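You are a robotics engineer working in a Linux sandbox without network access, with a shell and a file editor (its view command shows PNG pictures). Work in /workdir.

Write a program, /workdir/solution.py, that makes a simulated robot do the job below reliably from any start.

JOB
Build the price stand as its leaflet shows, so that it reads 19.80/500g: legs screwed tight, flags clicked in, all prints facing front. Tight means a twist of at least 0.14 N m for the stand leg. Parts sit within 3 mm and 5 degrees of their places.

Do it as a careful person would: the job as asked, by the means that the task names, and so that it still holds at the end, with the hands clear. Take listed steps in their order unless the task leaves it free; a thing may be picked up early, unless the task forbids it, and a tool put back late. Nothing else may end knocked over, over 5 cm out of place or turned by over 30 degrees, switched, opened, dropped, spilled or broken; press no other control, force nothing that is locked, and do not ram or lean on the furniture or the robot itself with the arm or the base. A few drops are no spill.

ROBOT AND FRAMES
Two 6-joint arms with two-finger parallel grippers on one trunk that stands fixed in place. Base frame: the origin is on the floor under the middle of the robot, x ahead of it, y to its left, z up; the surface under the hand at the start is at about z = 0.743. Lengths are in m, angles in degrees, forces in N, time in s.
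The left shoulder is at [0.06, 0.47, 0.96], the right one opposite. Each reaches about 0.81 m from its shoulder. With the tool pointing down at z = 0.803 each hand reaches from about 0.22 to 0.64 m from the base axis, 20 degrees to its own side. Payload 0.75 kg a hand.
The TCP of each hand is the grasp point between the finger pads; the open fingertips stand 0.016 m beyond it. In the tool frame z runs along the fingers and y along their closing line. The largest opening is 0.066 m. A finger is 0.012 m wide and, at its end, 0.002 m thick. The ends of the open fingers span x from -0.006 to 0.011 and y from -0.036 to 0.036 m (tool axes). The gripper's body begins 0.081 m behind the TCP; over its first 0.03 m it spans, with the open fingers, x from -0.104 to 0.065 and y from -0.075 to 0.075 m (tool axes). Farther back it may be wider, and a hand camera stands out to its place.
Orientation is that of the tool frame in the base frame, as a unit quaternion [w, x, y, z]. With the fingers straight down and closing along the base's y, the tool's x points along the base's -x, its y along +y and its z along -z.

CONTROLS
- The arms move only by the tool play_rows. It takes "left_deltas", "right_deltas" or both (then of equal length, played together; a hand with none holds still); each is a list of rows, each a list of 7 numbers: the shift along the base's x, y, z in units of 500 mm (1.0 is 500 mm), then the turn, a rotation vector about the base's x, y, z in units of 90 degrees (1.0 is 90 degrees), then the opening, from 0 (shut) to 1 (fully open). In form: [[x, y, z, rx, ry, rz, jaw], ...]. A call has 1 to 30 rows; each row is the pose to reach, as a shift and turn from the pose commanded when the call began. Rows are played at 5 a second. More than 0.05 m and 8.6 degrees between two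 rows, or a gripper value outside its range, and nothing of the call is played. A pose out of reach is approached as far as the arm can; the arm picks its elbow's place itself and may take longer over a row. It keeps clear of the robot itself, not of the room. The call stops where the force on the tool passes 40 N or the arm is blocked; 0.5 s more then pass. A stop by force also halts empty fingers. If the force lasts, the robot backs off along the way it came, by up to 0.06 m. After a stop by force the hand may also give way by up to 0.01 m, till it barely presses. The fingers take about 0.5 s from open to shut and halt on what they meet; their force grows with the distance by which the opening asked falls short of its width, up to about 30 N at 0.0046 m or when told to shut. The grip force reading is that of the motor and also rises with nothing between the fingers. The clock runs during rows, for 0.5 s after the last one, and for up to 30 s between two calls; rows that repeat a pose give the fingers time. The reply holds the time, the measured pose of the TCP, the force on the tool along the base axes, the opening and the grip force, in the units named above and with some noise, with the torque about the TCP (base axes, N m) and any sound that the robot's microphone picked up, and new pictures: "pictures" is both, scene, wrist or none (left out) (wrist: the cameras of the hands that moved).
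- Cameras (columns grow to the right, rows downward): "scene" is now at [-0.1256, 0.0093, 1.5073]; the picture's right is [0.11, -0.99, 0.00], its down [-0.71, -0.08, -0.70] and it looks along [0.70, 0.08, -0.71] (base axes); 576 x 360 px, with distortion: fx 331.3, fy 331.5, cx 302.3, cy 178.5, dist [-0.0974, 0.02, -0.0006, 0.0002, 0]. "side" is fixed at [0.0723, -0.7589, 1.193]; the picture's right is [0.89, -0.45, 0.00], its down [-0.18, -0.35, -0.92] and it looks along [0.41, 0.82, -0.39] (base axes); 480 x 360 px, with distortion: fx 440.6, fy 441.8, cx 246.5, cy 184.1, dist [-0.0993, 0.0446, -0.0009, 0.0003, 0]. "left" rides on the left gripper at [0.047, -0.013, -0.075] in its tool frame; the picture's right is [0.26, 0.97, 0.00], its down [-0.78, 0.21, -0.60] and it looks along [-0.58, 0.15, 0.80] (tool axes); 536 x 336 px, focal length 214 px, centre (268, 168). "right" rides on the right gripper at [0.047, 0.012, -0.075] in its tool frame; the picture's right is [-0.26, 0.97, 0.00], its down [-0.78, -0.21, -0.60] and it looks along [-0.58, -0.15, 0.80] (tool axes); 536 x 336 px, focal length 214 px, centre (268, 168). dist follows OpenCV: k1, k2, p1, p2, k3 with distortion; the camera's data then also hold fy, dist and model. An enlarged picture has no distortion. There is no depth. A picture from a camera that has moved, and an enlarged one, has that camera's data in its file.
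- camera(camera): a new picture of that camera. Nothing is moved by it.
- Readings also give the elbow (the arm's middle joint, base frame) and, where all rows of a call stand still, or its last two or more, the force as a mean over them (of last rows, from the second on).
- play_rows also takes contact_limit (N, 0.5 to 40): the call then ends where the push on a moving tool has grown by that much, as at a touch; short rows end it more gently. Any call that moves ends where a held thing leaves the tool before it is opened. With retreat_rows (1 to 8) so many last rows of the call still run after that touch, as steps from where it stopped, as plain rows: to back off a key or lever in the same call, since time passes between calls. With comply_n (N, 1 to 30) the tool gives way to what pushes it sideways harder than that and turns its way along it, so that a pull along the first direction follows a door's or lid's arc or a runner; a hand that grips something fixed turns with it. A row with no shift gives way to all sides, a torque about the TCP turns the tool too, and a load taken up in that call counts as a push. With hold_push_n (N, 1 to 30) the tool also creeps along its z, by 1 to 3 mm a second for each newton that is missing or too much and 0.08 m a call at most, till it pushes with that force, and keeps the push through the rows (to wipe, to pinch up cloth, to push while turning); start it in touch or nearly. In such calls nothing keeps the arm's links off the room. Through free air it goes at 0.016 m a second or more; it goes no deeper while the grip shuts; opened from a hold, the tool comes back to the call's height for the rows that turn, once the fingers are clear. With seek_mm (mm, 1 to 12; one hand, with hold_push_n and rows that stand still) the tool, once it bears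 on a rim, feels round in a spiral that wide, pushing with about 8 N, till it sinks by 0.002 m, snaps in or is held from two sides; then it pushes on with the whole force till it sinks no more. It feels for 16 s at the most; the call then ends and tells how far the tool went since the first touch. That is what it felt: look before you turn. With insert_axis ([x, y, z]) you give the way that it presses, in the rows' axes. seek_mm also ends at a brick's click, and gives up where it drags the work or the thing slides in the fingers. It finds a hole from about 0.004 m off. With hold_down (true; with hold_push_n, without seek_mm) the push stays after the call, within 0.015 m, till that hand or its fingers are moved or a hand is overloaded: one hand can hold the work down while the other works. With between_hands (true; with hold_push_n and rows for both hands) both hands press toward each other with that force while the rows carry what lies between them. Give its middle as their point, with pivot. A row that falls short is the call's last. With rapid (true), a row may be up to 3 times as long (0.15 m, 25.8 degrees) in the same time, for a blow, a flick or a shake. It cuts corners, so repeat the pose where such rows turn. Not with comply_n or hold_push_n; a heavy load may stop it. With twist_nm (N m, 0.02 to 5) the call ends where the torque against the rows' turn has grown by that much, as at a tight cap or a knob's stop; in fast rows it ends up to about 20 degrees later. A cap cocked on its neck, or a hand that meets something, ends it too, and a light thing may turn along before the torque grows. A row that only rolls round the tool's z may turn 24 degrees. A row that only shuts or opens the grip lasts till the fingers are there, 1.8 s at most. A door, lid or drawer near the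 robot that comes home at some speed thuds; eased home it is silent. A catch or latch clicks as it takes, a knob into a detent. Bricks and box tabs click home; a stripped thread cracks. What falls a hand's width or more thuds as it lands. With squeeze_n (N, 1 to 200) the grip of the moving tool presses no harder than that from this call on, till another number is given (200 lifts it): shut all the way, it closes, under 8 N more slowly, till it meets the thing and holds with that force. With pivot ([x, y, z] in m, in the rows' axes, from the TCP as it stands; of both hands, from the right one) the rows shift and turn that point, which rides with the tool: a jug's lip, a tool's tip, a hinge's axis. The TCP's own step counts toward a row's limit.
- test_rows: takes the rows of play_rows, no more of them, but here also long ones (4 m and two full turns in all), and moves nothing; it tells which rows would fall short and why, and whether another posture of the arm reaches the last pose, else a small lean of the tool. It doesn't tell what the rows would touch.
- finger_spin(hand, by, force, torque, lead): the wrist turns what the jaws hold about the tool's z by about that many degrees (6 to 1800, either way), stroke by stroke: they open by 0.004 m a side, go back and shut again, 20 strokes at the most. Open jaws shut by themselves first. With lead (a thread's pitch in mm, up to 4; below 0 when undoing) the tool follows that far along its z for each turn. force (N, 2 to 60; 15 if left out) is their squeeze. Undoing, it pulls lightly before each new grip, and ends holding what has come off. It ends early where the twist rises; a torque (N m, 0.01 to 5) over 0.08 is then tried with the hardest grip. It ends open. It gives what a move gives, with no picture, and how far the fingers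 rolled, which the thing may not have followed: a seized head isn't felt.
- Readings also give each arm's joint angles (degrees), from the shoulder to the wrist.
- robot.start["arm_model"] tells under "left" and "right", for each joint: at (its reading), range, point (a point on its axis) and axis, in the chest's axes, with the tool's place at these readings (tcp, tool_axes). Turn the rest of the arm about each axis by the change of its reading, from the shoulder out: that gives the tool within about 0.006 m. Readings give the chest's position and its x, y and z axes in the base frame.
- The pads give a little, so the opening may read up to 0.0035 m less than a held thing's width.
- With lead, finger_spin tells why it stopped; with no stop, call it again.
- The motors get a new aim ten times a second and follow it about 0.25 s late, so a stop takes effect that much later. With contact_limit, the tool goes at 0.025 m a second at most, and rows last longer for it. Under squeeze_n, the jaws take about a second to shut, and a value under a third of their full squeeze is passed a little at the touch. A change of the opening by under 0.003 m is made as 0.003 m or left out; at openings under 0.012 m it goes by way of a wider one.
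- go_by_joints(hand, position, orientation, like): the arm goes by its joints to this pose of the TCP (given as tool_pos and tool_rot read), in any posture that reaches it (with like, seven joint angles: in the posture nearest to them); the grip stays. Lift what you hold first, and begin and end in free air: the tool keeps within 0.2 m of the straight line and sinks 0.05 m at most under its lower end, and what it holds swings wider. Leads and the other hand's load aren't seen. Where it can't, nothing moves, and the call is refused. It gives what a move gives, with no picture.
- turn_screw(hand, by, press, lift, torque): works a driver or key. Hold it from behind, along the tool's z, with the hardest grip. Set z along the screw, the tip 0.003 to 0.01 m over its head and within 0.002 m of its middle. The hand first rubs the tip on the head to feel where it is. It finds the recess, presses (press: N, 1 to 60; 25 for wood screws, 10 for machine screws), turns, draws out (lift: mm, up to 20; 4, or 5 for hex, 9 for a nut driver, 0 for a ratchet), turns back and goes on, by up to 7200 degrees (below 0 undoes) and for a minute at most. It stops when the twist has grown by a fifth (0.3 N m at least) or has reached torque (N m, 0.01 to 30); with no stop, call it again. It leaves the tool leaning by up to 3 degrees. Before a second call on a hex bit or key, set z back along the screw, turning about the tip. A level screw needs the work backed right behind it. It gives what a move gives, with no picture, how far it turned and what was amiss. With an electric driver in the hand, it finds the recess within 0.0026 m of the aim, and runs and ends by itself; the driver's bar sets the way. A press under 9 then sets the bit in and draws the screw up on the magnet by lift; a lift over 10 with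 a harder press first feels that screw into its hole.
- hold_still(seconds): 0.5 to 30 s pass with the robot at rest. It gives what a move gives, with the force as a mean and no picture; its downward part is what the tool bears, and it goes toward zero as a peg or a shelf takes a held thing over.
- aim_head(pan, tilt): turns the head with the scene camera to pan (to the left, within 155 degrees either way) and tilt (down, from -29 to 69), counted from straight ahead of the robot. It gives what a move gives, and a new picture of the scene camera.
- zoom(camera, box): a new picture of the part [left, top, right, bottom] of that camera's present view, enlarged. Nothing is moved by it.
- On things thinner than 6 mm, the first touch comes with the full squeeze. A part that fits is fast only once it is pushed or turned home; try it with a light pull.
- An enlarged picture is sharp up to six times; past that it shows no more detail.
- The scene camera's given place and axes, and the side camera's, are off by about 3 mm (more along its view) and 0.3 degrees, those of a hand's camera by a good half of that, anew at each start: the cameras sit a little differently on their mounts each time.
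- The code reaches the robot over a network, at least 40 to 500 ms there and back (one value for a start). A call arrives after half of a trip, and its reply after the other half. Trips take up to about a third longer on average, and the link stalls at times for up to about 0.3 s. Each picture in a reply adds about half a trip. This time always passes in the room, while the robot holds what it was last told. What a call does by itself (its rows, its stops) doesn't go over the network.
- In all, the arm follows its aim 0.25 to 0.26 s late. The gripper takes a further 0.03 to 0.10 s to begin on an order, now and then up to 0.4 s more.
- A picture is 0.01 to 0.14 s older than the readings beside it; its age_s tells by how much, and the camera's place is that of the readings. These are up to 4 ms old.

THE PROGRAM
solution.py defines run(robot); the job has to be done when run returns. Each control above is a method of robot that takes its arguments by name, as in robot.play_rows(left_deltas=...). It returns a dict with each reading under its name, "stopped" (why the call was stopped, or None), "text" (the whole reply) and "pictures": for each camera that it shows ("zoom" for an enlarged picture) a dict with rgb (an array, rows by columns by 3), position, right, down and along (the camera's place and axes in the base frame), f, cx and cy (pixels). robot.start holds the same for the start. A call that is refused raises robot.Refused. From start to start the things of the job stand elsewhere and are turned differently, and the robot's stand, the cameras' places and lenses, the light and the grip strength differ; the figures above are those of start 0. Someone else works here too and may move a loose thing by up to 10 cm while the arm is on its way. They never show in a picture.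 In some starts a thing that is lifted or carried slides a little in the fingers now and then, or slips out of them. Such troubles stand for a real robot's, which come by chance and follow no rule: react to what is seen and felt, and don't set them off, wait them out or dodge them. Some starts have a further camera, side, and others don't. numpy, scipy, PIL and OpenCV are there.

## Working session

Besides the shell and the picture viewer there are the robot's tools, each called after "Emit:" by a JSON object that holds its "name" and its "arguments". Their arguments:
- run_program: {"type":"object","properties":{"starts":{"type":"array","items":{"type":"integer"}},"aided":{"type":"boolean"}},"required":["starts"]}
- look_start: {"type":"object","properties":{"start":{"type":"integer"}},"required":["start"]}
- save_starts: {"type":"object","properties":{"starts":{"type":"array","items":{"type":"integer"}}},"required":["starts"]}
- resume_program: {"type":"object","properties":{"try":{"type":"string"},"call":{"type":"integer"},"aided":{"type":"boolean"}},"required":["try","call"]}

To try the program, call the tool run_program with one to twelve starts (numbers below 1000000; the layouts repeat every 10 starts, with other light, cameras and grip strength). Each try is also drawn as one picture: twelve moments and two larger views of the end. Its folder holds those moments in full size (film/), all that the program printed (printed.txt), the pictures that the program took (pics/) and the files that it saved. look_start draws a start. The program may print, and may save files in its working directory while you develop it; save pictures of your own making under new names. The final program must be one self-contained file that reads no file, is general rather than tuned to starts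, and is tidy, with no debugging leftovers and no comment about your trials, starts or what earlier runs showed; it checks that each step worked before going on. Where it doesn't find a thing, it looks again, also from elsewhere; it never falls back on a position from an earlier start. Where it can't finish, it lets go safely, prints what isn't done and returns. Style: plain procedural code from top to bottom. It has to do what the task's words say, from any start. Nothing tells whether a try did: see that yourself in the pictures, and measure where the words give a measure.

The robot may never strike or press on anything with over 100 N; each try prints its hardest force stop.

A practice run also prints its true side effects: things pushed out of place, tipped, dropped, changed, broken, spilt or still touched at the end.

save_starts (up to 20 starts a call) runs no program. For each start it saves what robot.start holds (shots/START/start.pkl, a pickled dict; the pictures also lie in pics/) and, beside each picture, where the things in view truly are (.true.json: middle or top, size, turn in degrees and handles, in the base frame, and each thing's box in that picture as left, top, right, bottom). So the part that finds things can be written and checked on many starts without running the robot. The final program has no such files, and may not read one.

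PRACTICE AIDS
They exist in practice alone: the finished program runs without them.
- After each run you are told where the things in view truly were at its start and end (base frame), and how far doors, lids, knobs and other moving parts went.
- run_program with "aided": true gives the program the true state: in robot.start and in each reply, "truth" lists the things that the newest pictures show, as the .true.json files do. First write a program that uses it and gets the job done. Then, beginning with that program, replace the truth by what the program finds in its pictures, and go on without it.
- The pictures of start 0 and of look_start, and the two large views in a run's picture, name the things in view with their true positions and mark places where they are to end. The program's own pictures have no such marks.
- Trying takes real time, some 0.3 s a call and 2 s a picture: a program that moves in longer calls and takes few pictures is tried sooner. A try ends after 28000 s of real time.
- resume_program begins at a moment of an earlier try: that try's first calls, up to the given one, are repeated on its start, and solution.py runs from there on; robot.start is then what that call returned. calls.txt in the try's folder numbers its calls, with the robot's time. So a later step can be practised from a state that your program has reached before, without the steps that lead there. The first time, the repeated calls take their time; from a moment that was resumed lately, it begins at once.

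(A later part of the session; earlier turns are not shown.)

```bash
cd /workdir && cat src/p2.py
```

```text
# ---------------------------------------------------------------------------- what is known
# One Kalman filter holds all uncertain poses as a tree: the robot's base, the errors of its
# joints and cameras, and each part, which hangs on the board, on another part or on a hand.

NODE_LIMIT = 36
FLEX = np.array([0, 0, -0.08, -0.3, -0.3, -0.3]) * DEG
SLACK = np.array([0.5, 0.5, 0.5, 0.12 * DEG, 0.12 * DEG, 0.12 * DEG])
RESTING = np.array([1, 1, 0.03, 0.03 * DEG, 0.03 * DEG, DEG])
LOOSE = np.array([1, 1, 1, DEG, DEG, DEG])
state = {}
nodes = {}
parts = {}
arms = {}


def add_node(name, parent, T):
    drop_node(name)
    first = min(set(range(0, 6 * NODE_LIMIT, 6)) - {n["at"].start for n in nodes.values()})
    nodes[name] = dict(parent=parent, T=T, at=slice(first, first + 6))


def drop_node(name):
    if name in nodes:
        at = nodes.pop(name)["at"]
        state["cov"][at] = state["cov"][:, at] = 0


def frame(name):
    """The pose of a node, and how it moves with the errors in the filter."""
    if name == "board":
        return np.eye(4), np.zeros((6, 6 * NODE_LIMIT))
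    node = nodes[name]
    T, A = frame(node["parent"])
    if "arm" in node:
        frames = links(node["arm"], arms[node["arm"]]["bent"] + node["T"])
        A[:, node["at"]] = adjoint(T) @ jacobian(node["arm"], frames)
        return T @ frames[6], A
    T = T @ node["T"]
    A[:, node["at"]] = adjoint(T)
    return T, A


def where(name):
    return frame(name)[0]


def shape_of(name):
    return SHAPES[parts[name]["kind"]]


def middle(name):
    return apply(where(name), shape_of(name)["centre"])


def corners(name):
    return apply(where(name), shape_of(name)["corners"])


def loosen(name, spread, axes=None):
    """Adds doubt about a node, along and about the given axes, or else those of the board."""
    axes = pose(middle(name)) if axes is None else axes
    M, at = adjoint(inv(where(name)) @ axes), nodes[name]["at"]
    state["cov"][at, at] += (M * np.square(spread)) @ M.T


def put_part(name, kind, T, spread, parent="board", axes=None):
    add_node(name, parent, inv(where(parent)) @ T)
    parts.setdefault(name, {}).update(kind=kind, lost=False)
    loosen(name, spread, axes)


def drop_part(name):
    for child in [n for n in nodes if parent_of(n) == name]:
        hang(child, "board")
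    drop_node(name)
    parts.pop(name, None)


def known(name):
    """Tells whether a part has been found, and neither it nor what it sits on is lost."""
    if name == "board" or name in HANDS:
        return True
    return name in parts and not parts[name]["lost"] and known(parent_of(name))


def parent_of(name):
    return nodes[name]["parent"] if name in nodes else None


def held(name):
    return parent_of(name) in HANDS


def hang(name, parent):
    """Lets a part move with another node from now on."""
    (T, A), (P, B), at = frame(name), frame(parent), nodes[name]["at"]
    M = np.eye(6 * NODE_LIMIT)
    M[at] = adjoint(inv(T)) @ (A - B)
    state["cov"] = M @ state["cov"] @ M.T
    nodes[name].update(parent=parent, T=inv(P) @ T)


def relative(name, other, centre):
    (T, A), (C, B) = frame(name), frame(other)
    return T, C, adjoint(pose(-centre)) @ (A - B)


def doubt(name, other, centre):
    A = relative(name, other, centre)[2]
    return A @ state["cov"] @ A.T


def absorb(name, other, centre, seen, info, pull=np.zeros(6)):
    """Takes in a measurement of one node's pose in the frame of another."""
    moved = np.zeros(6 * NODE_LIMIT)
    for _ in range(2):
        T, C, A = relative(name, other, centre)
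        spread = state["cov"] @ A.T
        gain = spread @ np.linalg.inv(np.eye(6) + info @ A @ spread)
        step = gain @ (pull + info @ (between(T, C @ seen, centre) + A @ moved)) - moved
        moved += step
        for node in nodes.values():
            d = step[node["at"]]
            node["T"] = node["T"] + d if "arm" in node else node["T"] @ twist(d)
    cov = state["cov"] - gain @ info @ spread.T
    state["cov"] = (cov + cov.T) / 2


def note_joints(hand, q):
    """Takes new joint readings; what was learnt about the hand's slack fades as it moves."""
    arm, frames = arms[hand], links(hand, q)
    if "q" in arm:
        moved = np.abs(q - arm["q"]).max() / DEG
        keep = np.exp(-moved / 12) * (1 - 0.2 * min(moved / 0.2, 1))
        node, cov = nodes[hand], state["cov"]
        node["T"] = twist(keep * between(np.eye(4), node["T"], np.zeros(3)))
        cov[node["at"]] *= keep
        cov[:, node["at"]] *= keep
        cov[node["at"], node["at"]] += np.diag((1 - keep ** 2) * SLACK ** 2)
        at = nodes[hand + " joints"]["at"]
        cov[at, at] += np.eye(6) * moved * (0.002 * DEG) ** 2
    arm.update(q=q, bent=q + FLEX * weight_torques(hand, frames))


def read_pose(reply, hand):
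    R = Rotation.from_quat(np.roll(reply[hand + "_tool_rot"], -1)).as_matrix()
    return pose(1000 * np.array(reply[hand + "_tool_pos"]), R)


def note(reply):
    """Takes in the readings of a reply; tool pose and joint angles together are the finest."""
    state["reply"] = reply
    state["snaps"] += reply.get("text", "").count("snap")
    for hand in HANDS:
        q = np.radians(np.delete(reply[hand + "_joint angles"], 2))
        frames, T = links(hand, q), read_pose(reply, hand)
        weights = 0.0006 / np.repeat([0.12, 0.0007], 3)
        J = weights[:, None] * adjoint(pose(-T[:3, 3])) @ jacobian(hand, frames)
        miss = weights * between(frames[6], T, T[:3, 3])
        note_joints(hand, q + np.linalg.solve(J.T @ J + np.eye(6), J.T @ miss))
        arms[hand]["opening"] = 1000 * reply[hand + "_gripper_width"]
    return reply


def camera_pose(picture):
    R = Rotation.from_matrix(np.c_[picture["right"], picture["down"], picture["along"]])
    return pose(1000 * np.array(picture["position"]), R.as_matrix())


def begin(robot):
    """Sets the filter up from the first readings, with the board's place still open."""
    for table in (state, nodes, parts, arms):
        table.clear()
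    state.update(robot=robot, cov=np.zeros((6 * NODE_LIMIT,) * 2), lens={}, snaps=0, knocks=0)
    parts["board"] = dict(kind="board", lost=False)
    add_node("base", "board", np.eye(4))
    for hand in HANDS:
        arms[hand] = dict(jaw=FULL_OPENING, held=None, command=None, bias=np.zeros(6), drag=np.zeros(6))
    note(robot.start)
    for hand in HANDS:
        picture, camera = robot.start["pictures"][hand], hand + " camera"
        state["lens"][camera] = picture
        add_node(hand + " joints", "base", np.zeros(6))
        nodes[hand + " joints"]["arm"] = hand
        at = nodes[hand + " joints"]["at"]
        state["cov"][at, at] = np.diag(np.radians([0.8, 0.5, 0.5, 2, 2, 2.5]) ** 2)
        add_node(hand, hand + " joints", np.eye(4))
        loosen(hand, SLACK, where(hand))
        add_node(camera, hand, inv(read_pose(robot.start, hand)) @ camera_pose(picture))
        loosen(camera, LOOSE * np.repeat([2.5, 0.25], 3), where(camera))


def note_fixed_camera(name, picture):
    state["lens"][name] = picture
    add_node(name, "base", camera_pose(picture))
    loosen(name, LOOSE * np.array([3.5, 3.5, 6, 0.35, 0.35, 0.35]), where(name))


# ---------------------------------------------------------------------------- solids

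def placed_boxes(T, boxes):
    """Boxes as their inverse poses and half sizes."""
    low, high = boxes[:, ::2], boxes[:, 1::2]
    return list(zip(inv(T @ pose((low + high) / 2)), (high - low) / 2))


def solids(without=()):
    return [box for name in parts if name not in without
            for box in placed_boxes(where(name), shape_of(name)["boxes"])]


def screens(name=None):
    """The solids that may hide a part from a camera."""
    return solids([other for other in parts if other == name or not known(other)])


def true_links(hand, q):
    base = where("base")
    return [base @ T for T in links(hand, q + joint_error(hand))]


def joint_error(hand):
    return nodes[hand + " joints"]["T"] + arms[hand]["bent"] - arms[hand]["q"]


def robot_balls(hands=HANDS):
    both = [arm_balls(true_links(h, arms[h]["q"]), hand_balls(h, arms[h]["opening"]))
            for h in hands]
    return np.vstack([middles for middles, _ in both]), np.hstack([radii for _, radii in both])


def hidden(points, eye, boxes, balls=None, grow=0.0):
    """Tells for each point whether a box or a ball lies between it and the eye."""
    rays = eye - points
    length = np.linalg.norm(rays, axis=1)
    rays /= length[:, None]
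    out = np.zeros(len(points), bool)

    def passes(middles, radii):
        along = rays @ middles.T - (rays * points).sum(1)[:, None]
        reach = np.clip(along, 0, length[:, None])
        square = (middles ** 2).sum(1) - 2 * points @ middles.T + (points ** 2).sum(1)[:, None]
        return square - reach * (2 * along - reach) < radii ** 2

    if boxes:
        poses, halves = np.array([T for T, _ in boxes]), np.array([h for _, h in boxes]) + grow
        i, j = np.nonzero(passes(inv(poses)[:, :3, 3], np.linalg.norm(halves, axis=1)))
        start = np.einsum("nij,nj->ni", poses[j, :3, :3], points[i]) + poses[j, :3, 3]
        way = np.einsum("nij,nj->ni", poses[j, :3, :3], rays[i]) + 1e-12
        mid, span = -start / way, halves[j] / np.abs(way)
        enter, leave = (mid - span).max(1), (mid + span).min(1)
        out[i[np.maximum(enter, 0.3) < np.minimum(leave, length[i])]] = True
    if balls is not None:
        middles, radii = balls
        away = np.linalg.norm(middles - eye, axis=1) > radii + 15
        out |= passes(middles[away], 1.1 * radii[away] + 1.2).any(1)
    return out


# ---------------------------------------------------------------------------- pictures

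def project(view, points):
    """Pixel places and depths of points in a view without distortion."""
    c = apply(inv(view["T"]), points)
    depth = np.maximum(c[..., 2:], 1)
    return view["f"] * c[..., :2] / depth + (view["cx"] - 0.5, view["cy"] - 0.5), depth[..., 0]


def pixels_per_mm(view, point):
    return view["f"] / np.linalg.norm(view["T"][:3, 3] - point, axis=-1)


def in_frame(view, pixels, border=4):
    size = np.array(view["rgb"].shape[1::-1])
    return ((pixels > border) & (pixels < size - 1 - border)).all(-1)


def lens_pixels(camera, points):
    """Where points lie in the camera's own whole picture."""
    lens = state["lens"][camera]
    c = apply(inv(where(camera)), points)
    xy = np.clip(c[:, :2] / np.maximum(c[:, 2:], 1), -1.5, 1.5)
    k1, k2 = lens.get("dist", (0, 0))[:2]
    r2 = (xy ** 2).sum(1, keepdims=True)
    return lens["f"] * xy * (1 + k1 * r2 + k2 * r2 ** 2) + (lens["cx"], lens["cy"])


def snap(camera, box):
    reply = state["robot"].zoom(camera=camera.split()[0], box=[int(b) for b in box])
    return make_view(camera, reply["pictures"]["zoom"])


def make_view(camera, picture):
    view = {key: picture[key] for key in ("rgb", "f", "cx", "cy")}
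    tones = cv2.GaussianBlur(np.sqrt(view["rgb"].astype(np.float32) + 4), (0, 0), 0.7)
    view.update(camera=camera, T=where(camera), tones=tones, balls=robot_balls(), fields={})
    return view


def box_round(camera, points, most=6.0, border=6):
    """The part of a camera's picture that holds the points, enlarged at most so many times."""
    size = np.array(state["lens"][camera]["rgb"].shape[1::-1])
    pixels = np.clip(lens_pixels(camera, points), 0, size)
    low, high = pixels.min(0) - border, pixels.max(0) + border
    half = size / 2 * np.clip(((high - low) / size).max(), 1 / most, 1)
    centre = np.clip((low + high) / 2, half, size - half)
    return np.round(np.r_[centre - half, centre + half])


def sample(image, pixels, border=cv2.BORDER_REPLICATE):
    flat = pixels.reshape(-1, 2).astype(np.float32)
    rows = np.pad(flat, ((0, 256 - len(flat) % 256), (0, 0))).reshape(-1, 256, 2)
    values = cv2.remap(image, rows, None, cv2.INTER_LINEAR, borderMode=border)
    return values.reshape((-1,) + image.shape[2:])[:len(flat)].reshape(pixels.shape[:-1] + image.shape[2:])


def edge_field(view, blur):
    """How strongly and in which direction each pixel lies on an edge, spread by a blur."""
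    fields = view["fields"]
    if not fields:
        smooth = cv2.GaussianBlur(view["tones"], (0, 0), 0.6)
        gx, gy = (cv2.Sobel(smooth, cv2.CV_32F, *d) / 8 for d in ((1, 0), (0, 1)))
        xx, yy, xy = (gx * gx).sum(2), (gy * gy).sum(2), (gx * gy).sum(2)
        power, bearing = xx + yy, np.arctan2(2 * xy, xx - yy) / 2
        pixels = np.indices(power.shape, np.float32)[::-1].transpose(1, 2, 0)
        across = np.dstack([np.cos(bearing), np.sin(bearing)])
        crest = power >= np.maximum(sample(power, pixels + across), sample(power, pixels - across))
        fields[0] = np.dstack([xx - yy, 2 * xy]) * (crest / (power + 0.15 ** 2))[..., None]
    if blur not in fields:
        field = 2.5 * blur * cv2.GaussianBlur(fields[0], (0, 0), blur)
        fields[blur] = field / np.maximum(np.hypot(field[..., :1], field[..., 1:]), 1)
    return fields[blur]


def edge_agreement(view, pixels, tangents, blur):
    field = sample(edge_field(view, blur), pixels, cv2.BORDER_CONSTANT)
    tx, ty = tangents[..., 0], tangents[..., 1]
    return field[..., 0] * (ty * ty - tx * tx) - field[..., 1] * 2 * tx * ty


def seen_edges(view, shape, T, boxes, most=320, balls=True):
    """The edge samples of a shape at pose T that the view shows, in the board's frame."""
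    eye = apply(inv(T), view["T"][:3, 3])
    edges = np.vstack([shape["edges"], limbs(shape["lathes"], eye)])
    toward = unit(eye - edges[:, :3])
    facing = np.einsum("nij,nj->ni", edges[:, 6:].reshape(-1, 2, 3), toward)
    edges = edges[(facing.max(1) > 0.08) & (np.abs((toward * edges[:, 3:6]).sum(1)) < 0.95)]
    edges = np.c_[apply(T, edges[:, :3]),
                  (edges[:, 3:].reshape(-1, 3) @ T[:3, :3].T).reshape(-1, 9)]
    pixels, depth = project(view, edges[:, :3])
    keep = in_frame(view, pixels) & (depth > 15)
    edges, pixels = edges[keep], pixels[keep]
    if len(edges) > 1:
        run = np.cumsum(np.minimum(np.linalg.norm(np.diff(pixels, axis=0), axis=1), 6))
        edges = edges[np.unique(run // max(2.5, run[-1] / most / 1.5), return_index=True)[1]]
    eye = view["T"][:3, 3]
    edges = edges[~hidden(edges[:, :3], eye, placed_boxes(T, shape["cores"]))]
    return edges[~hidden(edges[:, :3], eye, boxes, view["balls"] if balls else None, 0.2)]


def edge_lines(view, edges, centre):
    """Pixels and outward normals of edge samples, and how the pixels move with a twist."""
    points, R = edges[:, :3], view["T"][:3, :3]
    pixels, depth = project(view, points)
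    slope = (pixels + 0.5 - (view["cx"], view["cy"])) / view["f"]
    G = (R.T[:2] - slope[:, :, None] * R[:, 2]) * (view["f"] / depth)[:, None, None]
    tangents = unit(np.einsum("nij,nj->ni", G, edges[:, 3:6]))
    normals = tangents[:, ::-1] * (1, -1)
    outward = np.einsum("ni,nij,nj->n", normals, G, edges[:, 6:9] + edges[:, 9:])
    normals *= np.where(outward < 0, -1, 1)[:, None]
    return pixels, normals, np.concatenate([G, np.cross((points - centre)[:, None], G)], 2)


def nearest_edges(view, pixels, normals, spread):
    """How far along each normal the likeliest edge lies, and its strength."""
    steps = np.arange(-int(2 * spread) - 3, int(2 * spread) + 4)
    across = pixels[:, None] + steps[:, None] * normals[:, None]
    along = (normals[:, ::-1] * (1, -1))[:, None]
    tones = sum(sample(view["tones"], across + k * along) for k in (-1.5, 0, 1.5)) / 3
    slope = np.linalg.norm(tones[:, 2:] - tones[:, :-2], axis=2) / 2
    a, b, c = slope[:, :-2], slope[:, 1:-1], slope[:, 2:]
    steps = steps[2:-2]
    score = ((b >= a) & (b > c) & (b > 0.06)) * np.sqrt(np.minimum(b, 1))
    score = score * np.exp(-0.5 * (steps / spread) ** 2)
    best = (np.arange(len(pixels)), score.argmax(1))
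    a, b, c = a[best], b[best], c[best]
    shift = steps[best[1]] + 0.5 * (a - c) / np.minimum(a - 2 * b + c, -1e-6)
    return np.where(score[best] > 0, shift, 9), np.where(score[best] > 0, b, 0)


def search(score, mean, cov, rounds=6, count=500):
    """Narrows a cloud of guesses down to the best; score also gets the cloud's covariance."""
    weights = np.linspace(1, 0.1, 20) ** 2
    for k in range(rounds):
        values, axes = np.linalg.eigh(cov)
        noise = rng.standard_normal((count * (3 if k == 0 else 1), len(mean)))
        guesses = mean + (noise * np.sqrt(np.maximum(values, 0))) @ axes.T
        best = guesses[np.argsort(-score(guesses, cov))[:20]]
        mean, cov = weights @ best / weights.sum(), np.cov(best.T) + 0.1 * cov
    return mean


def pixel_spread(J, cov):
    return np.sqrt(np.median(np.einsum("nij,jk,nik->n", J, cov, J)))


def fit_edges(views, shape, T, centre, prior, boxes, balls=True):
    """Moves a shape from pose T onto its edges in the views, within a prior about the centre."""
    def edges_at(d):
        found = [(v, seen_edges(v, shape, twist(d, centre) @ T, boxes, balls=balls)) for v in views]
        return [(v, edges) for v, edges in found if len(edges) >= 8]

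    def lines_at(d):
        M = twist(d, centre) @ inv(twist(listed, centre))
        return [(v, *edge_lines(v, np.c_[apply(M, e[:, :3]), e[:, 3:]], centre + d[:3]))
                for v, e in shown]

    def score(guesses, cov):
        total = 0
        for view, pixels, normals, J in lines:
            k = slice(None, None, 1 + len(pixels) * len(lines) // 260)
            blur = float(np.clip(2 ** round(np.log2(pixel_spread(J, cov) / 6 + 0.01)), 1, 8))
            moved = pixels[k] + (J[k] @ (guesses - d).T).transpose(2, 0, 1)
            total = total + edge_agreement(view, moved, normals[k, ::-1] * (1, -1), blur).mean(1)
        return total / len(lines) - 0.002 * (guesses @ stiffness * guesses).sum(1)

    d = listed = np.zeros(6)
    stiffness = np.linalg.inv(prior + np.diag((1e-3 * LOOSE) ** 2))
    shown = edges_at(d)
    if sum(len(edges) for _, edges in shown) < 20:
        return None
    lines = lines_at(d)
    spread = max(pixel_spread(J, prior) for *_, J in lines)
    for share in (1, 0.3):
        if spread * share > 2.5:
            d = listed = search(score, d, prior * share ** 2)
            shown = edges_at(d)
            if not shown:
                return None
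            lines = lines_at(d)
    for reach in (3, 2, 1.5, 1.2, 1.2)[0 if spread > 1.5 else 2:]:
        rows, shifts, strengths = [], [], []
        for view, pixels, normals, J in lines_at(d):
            shift, strength = nearest_edges(view, pixels, normals, reach)
            rows.append(np.c_[np.einsum("ni,nij->nj", normals, J), np.ones(len(J))])
            shifts.append(shift)
            strengths.append(strength)
        J, shift, strength = np.vstack(rows), np.hstack(shifts), np.hstack(strengths)
        trust = np.minimum(strength / 0.4, 1) * min(2.0, 120 * len(rows) / len(J))
        step = np.zeros(7)
        for _ in range(3):
            weights = trust / (1 + ((shift - J @ step) / (0.6 * reach)) ** 2)
            H, g = (J.T * weights) @ J, (J.T * weights) @ shift
            H[6, 6] += 1 / 0.35 ** 2
            info, pull = H[:6, :6] - np.outer(H[6, :6], H[6, :6]) / H[6, 6], g[:6] - H[6, :6] * g[6] / H[6, 6]
            step[:6] = np.linalg.solve(info + stiffness, pull - stiffness @ d)
            step[6] = (g[6] - H[6, :6] @ step[:6]) / H[6, 6]
        d = d + step[:6]
    close = (np.abs(shift - J @ step) < 1.2) & (strength > 0)
    K = J[:, :3]
    few = np.eye(3) * (K ** 2).sum() * (0.01 + 3 / len(K))
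    weakest = np.linalg.eigvals(np.linalg.solve(K.T @ K + few, K[close].T @ K[close] + few)).real.min()
    fine = max(0.08, 0.2 / pixels_per_mm(views[0], centre))
    floor = np.diag(np.repeat([fine, 1.25 * fine / min(shape["radius"], 150)], 3) ** 2)
    soften = np.linalg.inv(np.eye(6) + info @ floor)
    return dict(T=twist(d, centre) @ T, info=soften @ info, pull=soften @ (pull - info @ step[:6]),
                support=float(min(close.mean(), weakest + 0.1)), count=len(close), surprise=d @ stiffness @ d)


def track(view, name):
    """Fits a part to a view, more freely if it seems to have shifted. None if it hardly shows."""
    camera, shape, boxes = view["camera"], shape_of(name), screens(name)
    view["T"], T, centre = where(camera), where(name), middle(name)
    prior = doubt(name, camera, centre)
    fit = fit_edges([view], shape, T, centre, prior, boxes)
    if fit is None:
        return None
    if held(name):
        grip = where(parent_of(name)) @ pose(FINGERTIP - 4 * EZ)
        shifts = [(LOOSE * (2, 1, 2, 2, 3, 2), grip), (LOOSE * (5, 1, 5, 3, 12, 3), grip)]
    elif name == "board":
        shifts = [(LOOSE * (2, 2, 0, 0, 0, 0.7), pose(centre))] * (fit["support"] < 0.6)
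    else:
        shifts = [(LOOSE * (3, 3, 0.3, 0.3, 0.3, 3), pose(centre))]
        shifts += [(LOOSE * (2, 2, 2, 5, 5, 5), pose(centre))] * (shape["radius"] < 120)
    for spread, axes in shifts:
        if fit["support"] < 0.75 or fit["surprise"] > 20:
            M = adjoint(pose(-centre) @ axes) * spread
            again = fit_edges([view], shape, T, centre, prior + M @ M.T, boxes)
            if again and again["support"] > 0.72 and again["surprise"] < 20 and (
                    again["support"] > fit["support"] + 0.15 or fit["surprise"] > 20):
                loosen("base" if name == "board" else name, spread, axes)
                fit = again
                break
    if fit["support"] > 0.55 and fit["surprise"] < 30:
        if fit["support"] > 0.7:
            read_tile(view, name, fit["T"])
        absorb(name, camera, centre, inv(view["T"]) @ fit["T"], fit["info"], fit["pull"])
        view["T"] = where(camera)
    return fit


def track_all(view, last=None):
    """Fits the board and all parts that a view shows, from the largest to the one of interest."""
    fits = {}
    for name in sorted(filter(known, parts), key=lambda n: (n == last, -shape_of(n)["radius"])):
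        pixels, depth = project(view, corners(name))
        size = view["rgb"].shape[1::-1]
        if depth.max() > 20 and (pixels.max(0) > 0).all() and (pixels.min(0) < size).all():
            fits[name] = track(view, name)
    return {name: fit["support"] for name, fit in fits.items() if fit}


def finger_shape(opening):
    outline = (((7.26, 4.31, 16.82), (15.53, 21.38, -23.51)),
               ((-2.27, 0.61, 15.77), (-19.16, 5.3, -31)),
               ((6.99, 0.51, 16.36), (-2.49, 0.48, 15.89)))
    edges = [line(*((np.array(ends) + (0, opening / 2, 0)) * (1, s, 1)), -EZ, out * (1, s, 1))
             for s in (-1, 1) for ends, out in zip(outline, (EY, -EY, 2 * EZ))]
    return make_shape(edges, [(0, 2, 0, 2, -100, -98)])


def calibrate_mount(hand):
    """Finds how the hand's camera sits, from the outlines of the open fingers."""
    camera, shape = hand + " camera", finger_shape(arms[hand]["opening"])
    for _ in range(2):
        points = apply(where(hand), shape["edges"][:, :3])
        view = snap(camera, box_round(camera, points))
        T = where(hand)
        fit = fit_edges([view], shape, T, T[:3, 3], doubt(hand, camera, T[:3, 3]), [], False)
        if fit and fit["support"] > 0.6:
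            absorb(hand, camera, T[:3, 3], inv(view["T"]) @ fit["T"], fit["info"], fit["pull"])
            return fit
    return None
```

```bash
cd /workdir && cat src/p3.py src/p4.py
```

```text
# ---------------------------------------------------------------------------- room and reach

def gaps(middles, radii, boxes):
    """For each set of balls, its least distance from the boxes, up to 30 mm."""
    points = middles.reshape(-1, 3)
    radius = np.tile(radii, len(middles))
    low, high = (points.T - radius - 30).copy(), (points.T + radius + 30).copy()
    least = np.full(len(points), 30.0)
    outer = low.min(1), high.max(1)
    for T, half in boxes:
        centre, reach = -T[:3, 3] @ T[:3, :3], half @ np.abs(T[:3, :3])
        a, b = centre - reach, centre + reach
        if (a < outer[1]).all() and (b > outer[0]).all():
            k = np.flatnonzero((low[2] < b[2]) & (low[1] < b[1]) & (high[1] > a[1])
                               & (low[0] < b[0]) & (high[0] > a[0]))
            beyond = np.maximum(np.abs(apply(T, points[k])) - half, 0)
            least[k] = np.minimum(least[k], np.sqrt((beyond ** 2).sum(1)) - radius[k])
    return least.reshape(len(middles), -1).min(1)


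def obstacles(without=()):
    return (solids(without) + placed_boxes(np.eye(4), SURROUNDINGS)
            + placed_boxes(where("base"), DECK))


def part_balls(shape):
    """Balls that cover a shape, for carrying it."""
    balls = []
    for box in shape["boxes"]:
        low, high = box[::2], box[1::2]
        r = max((high - low).min() / 2, (high - low).max() / 30)
        grid = [np.linspace(a + r, b - r, int((b - a) / (1.6 * r)) + 1) if b - a > 2.1 * r
                else [(a + b) / 2] for a, b in zip(low, high)]
        balls += [(x, y, z, 1.2 * r) for x in grid[0] for y in grid[1] for z in grid[2]]
    return np.array(balls)


def tool_balls(hand, opening, load=None):
    """The balls of a hand with a margin round its body, and those of what it carries."""
    balls = hand_balls(hand, opening)
    balls[:, 3] += np.clip((-balls[:, 2] - 20) / 20, 0, 3)
    if load:
        carried = part_balls(shape_of(load))
        carried[:, :3] = apply(nodes[load]["T"], carried[:, :3])
        balls = np.vstack([balls, carried])
    return balls


def clearance(hand, q, balls, boxes, other_arm=True):
    middles, radii = arm_balls(true_links(hand, q), balls)
    least = gaps(middles, radii, boxes)
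    if other_arm:
        others, sizes = robot_balls([OTHER[hand]])
        big, near = radii > 5, sizes > 5
        near &= (np.abs(others - middles.mean((0, 1))) < np.ptp(middles, axis=(0, 1)) + 150).all(1)
        for other, size in zip(others[near], sizes[near]):
            apart = np.linalg.norm(middles[:, big] - other, axis=2) - radii[big] - size - 10
            least = np.minimum(least, apart.min(1))
    return least


def joints_at(hand, T):
    """The joint readings at which the hand truly has this pose."""
    return joints_for(hand, inv(where("base")) @ T) - joint_error(hand)


def tool_at(hand, q):
    return true_links(hand, q)[6]


def stretch(hand, a, b, balls, boxes):
    """Postures along a straight way in joint space, with their travel and clearance."""
    count = int(np.abs(b - a) @ (600, 600, 450, 220, 260, 120) / 7) + 2
    q = np.linspace(a, b, count)
    T = links(hand, q)[6]
    corners = apply(T, [(0, 0, 30), (-100, 0, -110), (0, 70, -85), (0, -70, -85)])
    travel = np.r_[0, np.cumsum(np.linalg.norm(np.diff(corners, axis=0), axis=2).max(1))]
    return q, travel, clearance(hand, q, balls, boxes)


def route(hand, goal, balls, boxes):
    """A free way to a posture, straight or by way of higher postures; None if there is none."""
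    start = arms[hand]["q"]
    ends = clearance(hand, np.array([start, goal]), balls, boxes)

    def free(a, b, first=30, last=30):
        q, travel, room = stretch(hand, a, b, balls, boxes)
        need = np.minimum(first - 1.5 + 0.1 * travel, last - 1.5 + 0.1 * (travel[-1] - travel))
        return (q, room) if (room >= np.minimum(need, 14)).all() else None

    def above(q, count):
        T = tool_at(hand, q)
        inward = unit((apply(where("base"), shoulder(hand)) - T[:3, 3]) * (1, 1, 0))
        height = np.linspace(15, 230, count)[:, None]
        shifts = height * (EZ + inward * rng.uniform(0, 1, (count, 1)) ** 2
                           + rng.normal(0, 0.25, (count, 3)) * (1, 1, 0))
        postures = joints_at(hand, pose(shifts) @ T)
        return postures[joint_room(postures) > -3 * DEG]

    direct = free(start, goal, *ends)
    if direct:
        return [direct]
    for count in (12, 40):
        outs = [(start, None)] + [(q, free(start, q, first=ends[0])) for q in above(start, count)]
        ins = [(goal, None)] + [(q, free(q, goal, last=ends[1])) for q in above(goal, count)]
        outs, ins = ([way for k, way in enumerate(ways) if k == 0 or way[1]] for ways in (outs, ins))
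        pairs = [(np.abs(a[0] - start)[:3].sum() + np.abs(b[0] - goal)[:3].sum(), i, j)
                 for i, a in enumerate(outs) for j, b in enumerate(ins) if i or j]
        pairs.sort()
        for _, i, j in pairs[::1 + len(pairs) // 60]:
            across = free(outs[i][0], ins[j][0], 30 if i else ends[0], 30 if j else ends[1])
            if across:
                return [way for way in (outs[i][1], across, ins[j][1]) if way]
    return None


# ---------------------------------------------------------------------------- moving
# The servos are soft and have friction, so each command leads its posture by the expected
# sag and drag, and a move ends with the command where the joints do not creep.

SAG = np.array([0, -0.162, -0.15, -0.7, -0.05, -1.8]) * DEG
DRAG = np.array([0.15, 0.2, 0.25, 0.12, 0.1, 0.1]) * DEG
LOAD_DRAG = np.array([0, 0.085, 0.03, 0, 0, 0]) * DEG
STIFFNESS = np.array([43, 265, 227, 10, 37, 10.4])


def command_for(hand, q, direction=0.0, force=np.zeros(3)):
    """The commanded tool pose that holds a posture, drags it along or pushes with a force."""
    arm, frames = arms[hand], links(hand, q)
    torque = weight_torques(hand, frames)
    push = joint_torques(hand, frames, [(5, frames[6][:3, 3], force @ where("base")[:3, :3])])
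    drag = DRAG + LOAD_DRAG * np.abs(torque) + arm["drag"]
    return links(hand, q + SAG * torque + arm["bias"] + direction * drag + push / STIFFNESS)[6]


def take_command(hand):
    """Gives a hand a known command where it stands; after a stop the command is not known."""
    robot, arm = state["robot"], arms[hand]
    arm["command"] = T = command_for(hand, arm["q"])
    orientation = np.roll(Rotation.from_matrix(T[:3, :3]).as_quat(), 1)
    try:
        note(robot.go_by_joints(hand=hand, position=(T[:3, 3] / 1000).tolist(),
                                orientation=orientation.tolist(),
                                like=list(state["reply"][hand + "_joint angles"])))
    except robot.Refused:
        pass


def send(commands, **options):
    """Plays each hand's commanded poses as rows. Returns why the robot stopped, or None."""
    for hand in commands:
        if arms[hand]["command"] is None:
            take_command(hand)
    hands, queue = list(commands), list(np.stack(list(commands.values()), 1))
    while queue:
        rows, first = [], np.array([arms[hand]["command"] for hand in hands])
        last = first
        while queue and len(rows) < 30 and angle(inv(first) @ last).max() < 150 * DEG:
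            d = np.array([between(A, B, A[:3, 3]) for A, B in zip(last, queue[0])])
            part = (np.linalg.norm(d.reshape(-1, 2, 3), axis=2) / (48, 8.3 * DEG)).max()
            last = queue.pop(0) if part <= 1 else twist(d / np.ceil(part), last[:, :3, 3]) @ last
            rows.append([np.r_[between(A, B, A[:3, 3]) / np.repeat([500, 90 * DEG], 3),
                               arms[hand]["jaw"] / FULL_OPENING].tolist()
                         for hand, A, B in zip(hands, first, last)])
        deltas = {hand + "_deltas": list(own) for hand, own in zip(hands, zip(*rows))}
        reply = note(state["robot"].play_rows(**deltas, pictures="none", **options))
        for hand, T in zip(hands, last):
            arms[hand]["command"] = T
        if reply["stopped"] or "out of reach" in reply["text"]:
            for hand in HANDS:
                arms[hand]["command"] = None
            state["knocks"] += "force on the tool" in reply["text"] or "blocked" in reply["text"]
            return reply["stopped"] or "out of reach"
    return None


def follow(hand, postures, learn=True):
    """Goes through postures, one a row, and comes to rest in the last."""
    arm = arms[hand]
    steps = np.diff(np.vstack([arm["q"], postures]), axis=0)
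    directions = np.clip(steps / (0.05 * DEG), -1, 1)
    commands = [command_for(hand, q, d) for q, d in zip(postures, directions)]
    stopped = send({hand: commands + [commands[-1]] * 2 + [command_for(hand, postures[-1])]})
    if learn and not stopped:
        miss = np.clip(postures[-1] - arm["q"], -0.6 * DEG, 0.6 * DEG)
        miss *= np.abs(steps[-3:].sum(0)) > 0.6 * DEG
        arm["bias"] += 0.3 * miss
        arm["drag"] += 0.15 * miss * directions[-1]
    return stopped


def travel(hand, T):
    """Moves a hand to a pose by a free way, slowly where room is scarce."""
    arm, goal = arms[hand], joints_at(hand, T)
    if joint_room(goal) < -3 * DEG:
        return False
    balls = tool_balls(hand, arm["opening"] if arm["held"] else arm["jaw"], arm["held"])
    boxes = obstacles([arm["held"]])
    ways = route(hand, goal, balls, boxes)
    if ways is None and clearance(hand, arm["q"][None], balls, boxes)[0] < 2:
        slide(hand, up(LIFT) @ where(hand))
        ways = route(hand, goal, balls, boxes)
    if ways is None:
        return False
    postures = []
    for q, room in ways:
        T = links(hand, q)[6]
        shift = np.linalg.norm(np.diff(T[:, :3, 3], axis=0), axis=1)
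        pace = np.clip(room[1:] * 1.5 - 3, 8, 42)
        rows = np.r_[0, np.cumsum(np.maximum(shift / pace, angle(inv(T[:-1]) @ T[1:]) / (7 * DEG)))]
        part = np.interp(np.linspace(0, rows[-1], int(rows[-1]) + 2)[1:], rows, np.linspace(0, 1, len(q)))
        postures += list(q[0] + part[:, None] * (q[-1] - q[0]))
    return follow(hand, np.array(postures)) is None


def straight(hand, T, pace=6.0):
    """The postures along a straight line from the hand's true pose to another; None if too far."""
    here = where(hand)
    d = between(here, T, here[:3, 3])
    count = int(max(np.linalg.norm(d[:3]) / pace, np.linalg.norm(d[3:]) / (pace * 0.8 * DEG))) + 1
    way = twist(np.linspace(0, d, count + 1)[1:], here[:3, 3]) @ here
    postures = joints_at(hand, way @ inv(nodes[hand]["T"]))
    return postures if (joint_room(postures) > -4 * DEG).all() else None


def slide(hand, T, pace=6.0, learn=True):
    postures = straight(hand, T, pace)
    return postures is not None and follow(hand, postures, learn) is None


def set_jaw(hand, opening, **options):
    arms[hand]["jaw"] = float(np.clip(opening, 0, FULL_OPENING))
    return send({hand: [command_for(hand, arms[hand]["q"])] * 3}, **options)


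def park(hand):
    """Takes a hand to its own side, out of the other's way and of the head's view."""
    spot = where("base") @ pose((270, 430 * SIDE[hand], 1090)) @ turn(EY, 180 * DEG)
    there = np.linalg.norm(where(hand)[:3, 3] - spot[:3, 3]) < 20
    return there or travel(hand, spot)


def make_room(hand):
    if not arms[OTHER[hand]]["held"]:
        park(OTHER[hand])


# ---------------------------------------------------------------------------- choosing grasps

LIFT, BACK_OFF, FINGER_GAP = 35.0, 45.0, 4.5
SKEWS = {"leg": (), "rail": (10, 18), "card": (3, 5, 7, 10)}
EASY_SKEW = {"rail": 10, "card": 4}
HOLDER_DEPTH = {"card": 17.0, "star": PIN_LENGTH, "round": PIN_LENGTH}


def grasp_table(kind):
    """All grasps of a kind of part, as tool poses in its frame with their width and cost."""
    if kind.startswith("tile"):
        width = float(kind[4:])
        grips = [(EX, 10, (0, 0, 18), 2, 0), (EX, 10, (0, 0, 0), 4, 2),
                 (EY, width, (0, 0, 17), 3, 0.3), (EY, width, (0, 0, 17), 0, 0.8),
                 (EY, width, (0, 0, 0), 3, 0.6), (EY, width, (0, 0, 0), 0, 1.1),
                 (EZ, 56, (0, 0, 0), 3, 1.5), (EZ, 56, (0, 0, 0), 0, 2)]
    elif kind == "leg":
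        grips = [(EY, 18, (0, 0, 35), 5, 0)]
    elif kind == "rail":
        grips = [(EX, 38, (0, y, 24), 3, abs(y) / 6) for y in (0, -15, 15, -30, 30)]
    elif kind == "card":
        spots = [(0, 111)] + [(s * y, z) for s in (-1, 1)
                              for y, z in ((25, 111), (50, 111), (80, 111), (80, 80))]
        grips = [(EX, 5, (0, y, z), 2, abs(y) / 30) for y, z in spots]
    else:
        grips = [(EX, 5, (0, 0, 118), 5, 0)]
    poses, widths, costs = [], [], []
    for axis, width, point, depth, cost in grips:
        for z in rot(np.outer(np.arange(0, 360, 10) * DEG, axis)) @ np.roll(axis, 1):
            for y in (axis, -axis):
                R = np.c_[np.cross(y, z), y, z]
                poses.append(pose(point + depth * z - R @ FINGERTIP, R))
                widths.append(width)
                costs.append(cost)
    poses = np.array(poses)
    own = placed_boxes(np.eye(4), SHAPES[kind]["boxes"])
    keep = gaps(apply(poses, PALM_BALLS[:, :3]), PALM_BALLS[:, 3], own) > 4
    return dict(kind=kind, T=poses[keep], width=np.array(widths)[keep], cost=np.array(costs)[keep])


GRASPS = {kind: grasp_table(kind) for kind in SHAPES if kind not in ("board", "foot")}


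def alike(kind, T):
    """The poses that make no difference to a part's job: a leg may be turned about its axis."""
    if kind != "leg":
        return T[None]
    level = np.arctan2(-T[2, 0], T[2, 1]) + np.pi / 2 if abs(T[2, 2]) < 0.7 else 0
    return T @ turn(EZ, level + np.arange(0, 360, 15 if abs(T[2, 2]) > 0.7 else 180) * DEG)


def stance_costs(hand, T, widths, boxes):
    """What it costs to come to these tool poses open and to rise from them; inf if it cannot."""
    cost = np.full(len(T), np.inf)
    k = np.flatnonzero(T[:, 2, 2] < 0.2)
    if len(k) == 0:
        return cost
    q = joints_at(hand, np.stack([T[k], T[k] @ up(-BACK_OFF / 3), T[k] @ up(-BACK_OFF),
                                  up(LIFT) @ T[k]]))
    room = joint_room(q).min(0)
    smooth = np.nan_to_num(np.ptp(q, axis=0).max(1), nan=9) < 40 * DEG
    k, q, room = k[(room > 0) & smooth], q[:, (room > 0) & smooth], room[(room > 0) & smooth]
    for width in np.unique(widths[k]):
        balls = tool_balls(hand, min(width + 2 * FINGER_GAP, FULL_OPENING))
        i = np.flatnonzero(widths[k] == width)
        gap = np.full(len(i), 30.0)
        for stage in q:
            if len(i):
                gap = np.minimum(gap, clearance(hand, stage[i], balls, boxes, False))
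                i, gap = i[gap > 0.3], gap[gap > 0.3]
        tilt = np.arccos(np.clip(-T[k[i], 2, 2], -1, 1))
        cost[k[i]] = (3 * np.maximum(1 - gap / 7, 0) ** 2 + (tilt / (70 * DEG)) ** 2
                      + 1.5 * np.maximum(1 - room[i] / (20 * DEG), 0) ** 2)
    return cost


def grasp_costs(table, T, boxes, wanted=None, skews=()):
    """Cost and tool pose of each hand's grasps of a part at pose T. A skewed grasp meets the
    part at an angle, and the part swings square as it is lifted."""
    kind, skews = table["kind"], np.r_[0, skews, np.negative(skews)]
    strain = (skews / EASY_SKEW.get(kind, 7)) ** 2
    leans = twist(np.outer(skews * DEG, np.r_[0, 0, 0, EX]), FINGERTIP - 4 * EZ)
    cost = np.full((2, len(table["T"])), np.inf)
    tools, squares = np.zeros((2,) + cost.shape + (4, 4))
    for h, hand in enumerate(HANDS):
        k = np.arange(cost.shape[1]) if wanted is None else np.flatnonzero(wanted[h])
        if len(k):
            square = alike(kind, T)[None] @ table["T"][k, None]
            options = (square[:, :, None] @ leans).reshape(len(k), -1, 4, 4)
            widths = np.repeat(table["width"][k], options.shape[1])
            costs = stance_costs(hand, options.reshape(-1, 4, 4), widths, boxes)
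            costs = (costs.reshape(len(k), -1, len(skews)) + strain).reshape(len(k), -1)
            best, each = costs.argmin(1), np.arange(len(k))
            cost[h, k] = costs[each, best] + table["cost"][k] / 2
            tools[h, k], squares[h, k] = options[each, best], square[each, best // len(skews)]
    return cost, tools, squares


def resting_poses(kind):
    """The ways a part can be set down on the origin."""
    if kind.startswith("tile"):
        ways = [(up(28), 30), (up(5) @ turn(EY, 90 * DEG), 45), (up(5) @ turn(EY, -90 * DEG), 45)]
    elif kind == "leg":
        ways = [(np.eye(4), 360), (pose((-30, 0, 13.9)) @ turn(EY, 96.6 * DEG), 45)]
    elif kind == "rail":
        ways = [(np.eye(4), 15)]
    else:
        ways = []
    return [turn(EZ, a * DEG) @ T for T, step in ways for a in range(0, 360, step)]


def set_down_places(name, boxes):
    """Poses in a holder or on the free part of the board, where a part can wait."""
    kind = parts[name]["kind"]
    if kind in HOLDER_DEPTH:
        others = solids(["board", name])
        return [T for parent, T in seats(kind) if parent == "board" and (
            T[0, 0] > 0.99 or kind != "card") and overlap(kind, T, others) < 0]
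    raised = [(T, half) for T, half in boxes if inv(T)[2, 3] + half @ np.abs(T[:3, 2]) > 1]
    grid = np.array([(x, y, 6.0) for x in range(-135, 121, 15) for y in range(-170, 171, 10)])
    free = np.minimum(gaps(grid[:, None], np.array([25.0]), raised) + 25, 48)
    spots = []
    for k in np.argsort(-free + 0.03 * grid[:, 0]):
        if free[k] > 24 and all(np.linalg.norm(grid[k] - spot) > 65 for spot in spots):
            spots.append(grid[k])
    poses = np.array([pose(spot * (1, 1, 0)) @ T for spot in spots[:12] for T in resting_poses(kind)])
    if len(poses) == 0:
        return []
    balls = part_balls(SHAPES[kind])
    middles = apply(poses, balls[:, :3])
    return list(poses[(gaps(middles, balls[:, 3], raised) > 6)
                      & (middles[:, :, 0].min(1) > (-230 if kind == "rail" else -153))])


def first_grasps(name, boxes):
    """The grasps that a part can be taken by now, or the one that it is held by."""
    table = GRASPS[parts[name]["kind"]]
    if held(name):
        hand, grip = parent_of(name), inv(nodes[name]["T"])
        table = dict(table, T=np.vstack([[grip], table["T"]]), cost=np.r_[3, table["cost"]],
                     width=np.r_[parts[name]["width"], table["width"]])
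        costs = np.full((2, len(table["T"])), np.inf)
        costs[HANDS.index(hand), 0] = 0
        return table, costs, *np.tile(where(hand), (2,) + costs.shape + (1, 1))
    free = np.outer([not arms[hand]["held"] for hand in HANDS], np.ones(len(table["T"])))
    return table, *grasp_costs(table, where(name), boxes, free, SKEWS.get(table["kind"], (10,)))


def plan(name, goal, without=(), keep_free=None):
    """The first step of the cheapest way to bring a part to its goal, with at most three
    set-downs; None if there is no way. With boxes to keep free, the step is a set-down."""
    boxes = obstacles([name, *without])
    table, taking, tools, squares = first_grasps(name, boxes)
    for hand, tool in parts[name]["failed grasps"]:
        h = HANDS.index(hand)
        taking[h] += 4 * (angle(inv(tool) @ tools[h]) < 25 * DEG) * (not held(name))
    if not np.isfinite(taking.min()):
        return None

    def penalty(T):
        return 6 * sum(np.abs(apply(T, EX * 20) - apply(old, EX * 20)).max() < 12
                       for old in parts[name]["failed places"]) * held(name)

    boxes += keep_free or []
    giving = 2 * grasp_costs(table, goal, boxes)[0]
    total = taking + giving + (np.inf if keep_free else penalty(goal))
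    target = [goal] * taking.size
    if total.min() > 9 + 6 * held(name):
        places = set_down_places(name, boxes)
        wanted = np.isfinite(taking) | np.isfinite(giving)
        costs = [grasp_costs(table, T, boxes, wanted)[0] for T in places]
        onward = np.array([5 + (cost + giving).min() for cost in costs])
        if places and min(total.min(), (np.min(costs + taking, (1, 2)) + onward).min()) > 20:
            costs = [grasp_costs(table, T, boxes)[0] for T in places]
            for _ in range(2):
                via = np.min(costs + onward[:, None, None], 0)
                onward = np.minimum(onward, 5 + np.min(costs + via, (1, 2)))
        for T, cost, rest in zip(places, costs, onward):
            own = taking + cost + penalty(T) + (min(rest, 40) if keep_free or held(name) else rest)
            target = [T if better else old for better, old in zip((own < total).ravel(), target)]
            total = np.minimum(own, total)
    if not np.isfinite(total.min()):
        return None
    h, k = np.unravel_index(total.argmin(), total.shape)
    return dict(hand=HANDS[h], tool=tools[h, k], square=squares[h, k], width=table["width"][k],
                cost=total.min(), target=target[total.argmin()], final=target[total.argmin()] is goal)
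```

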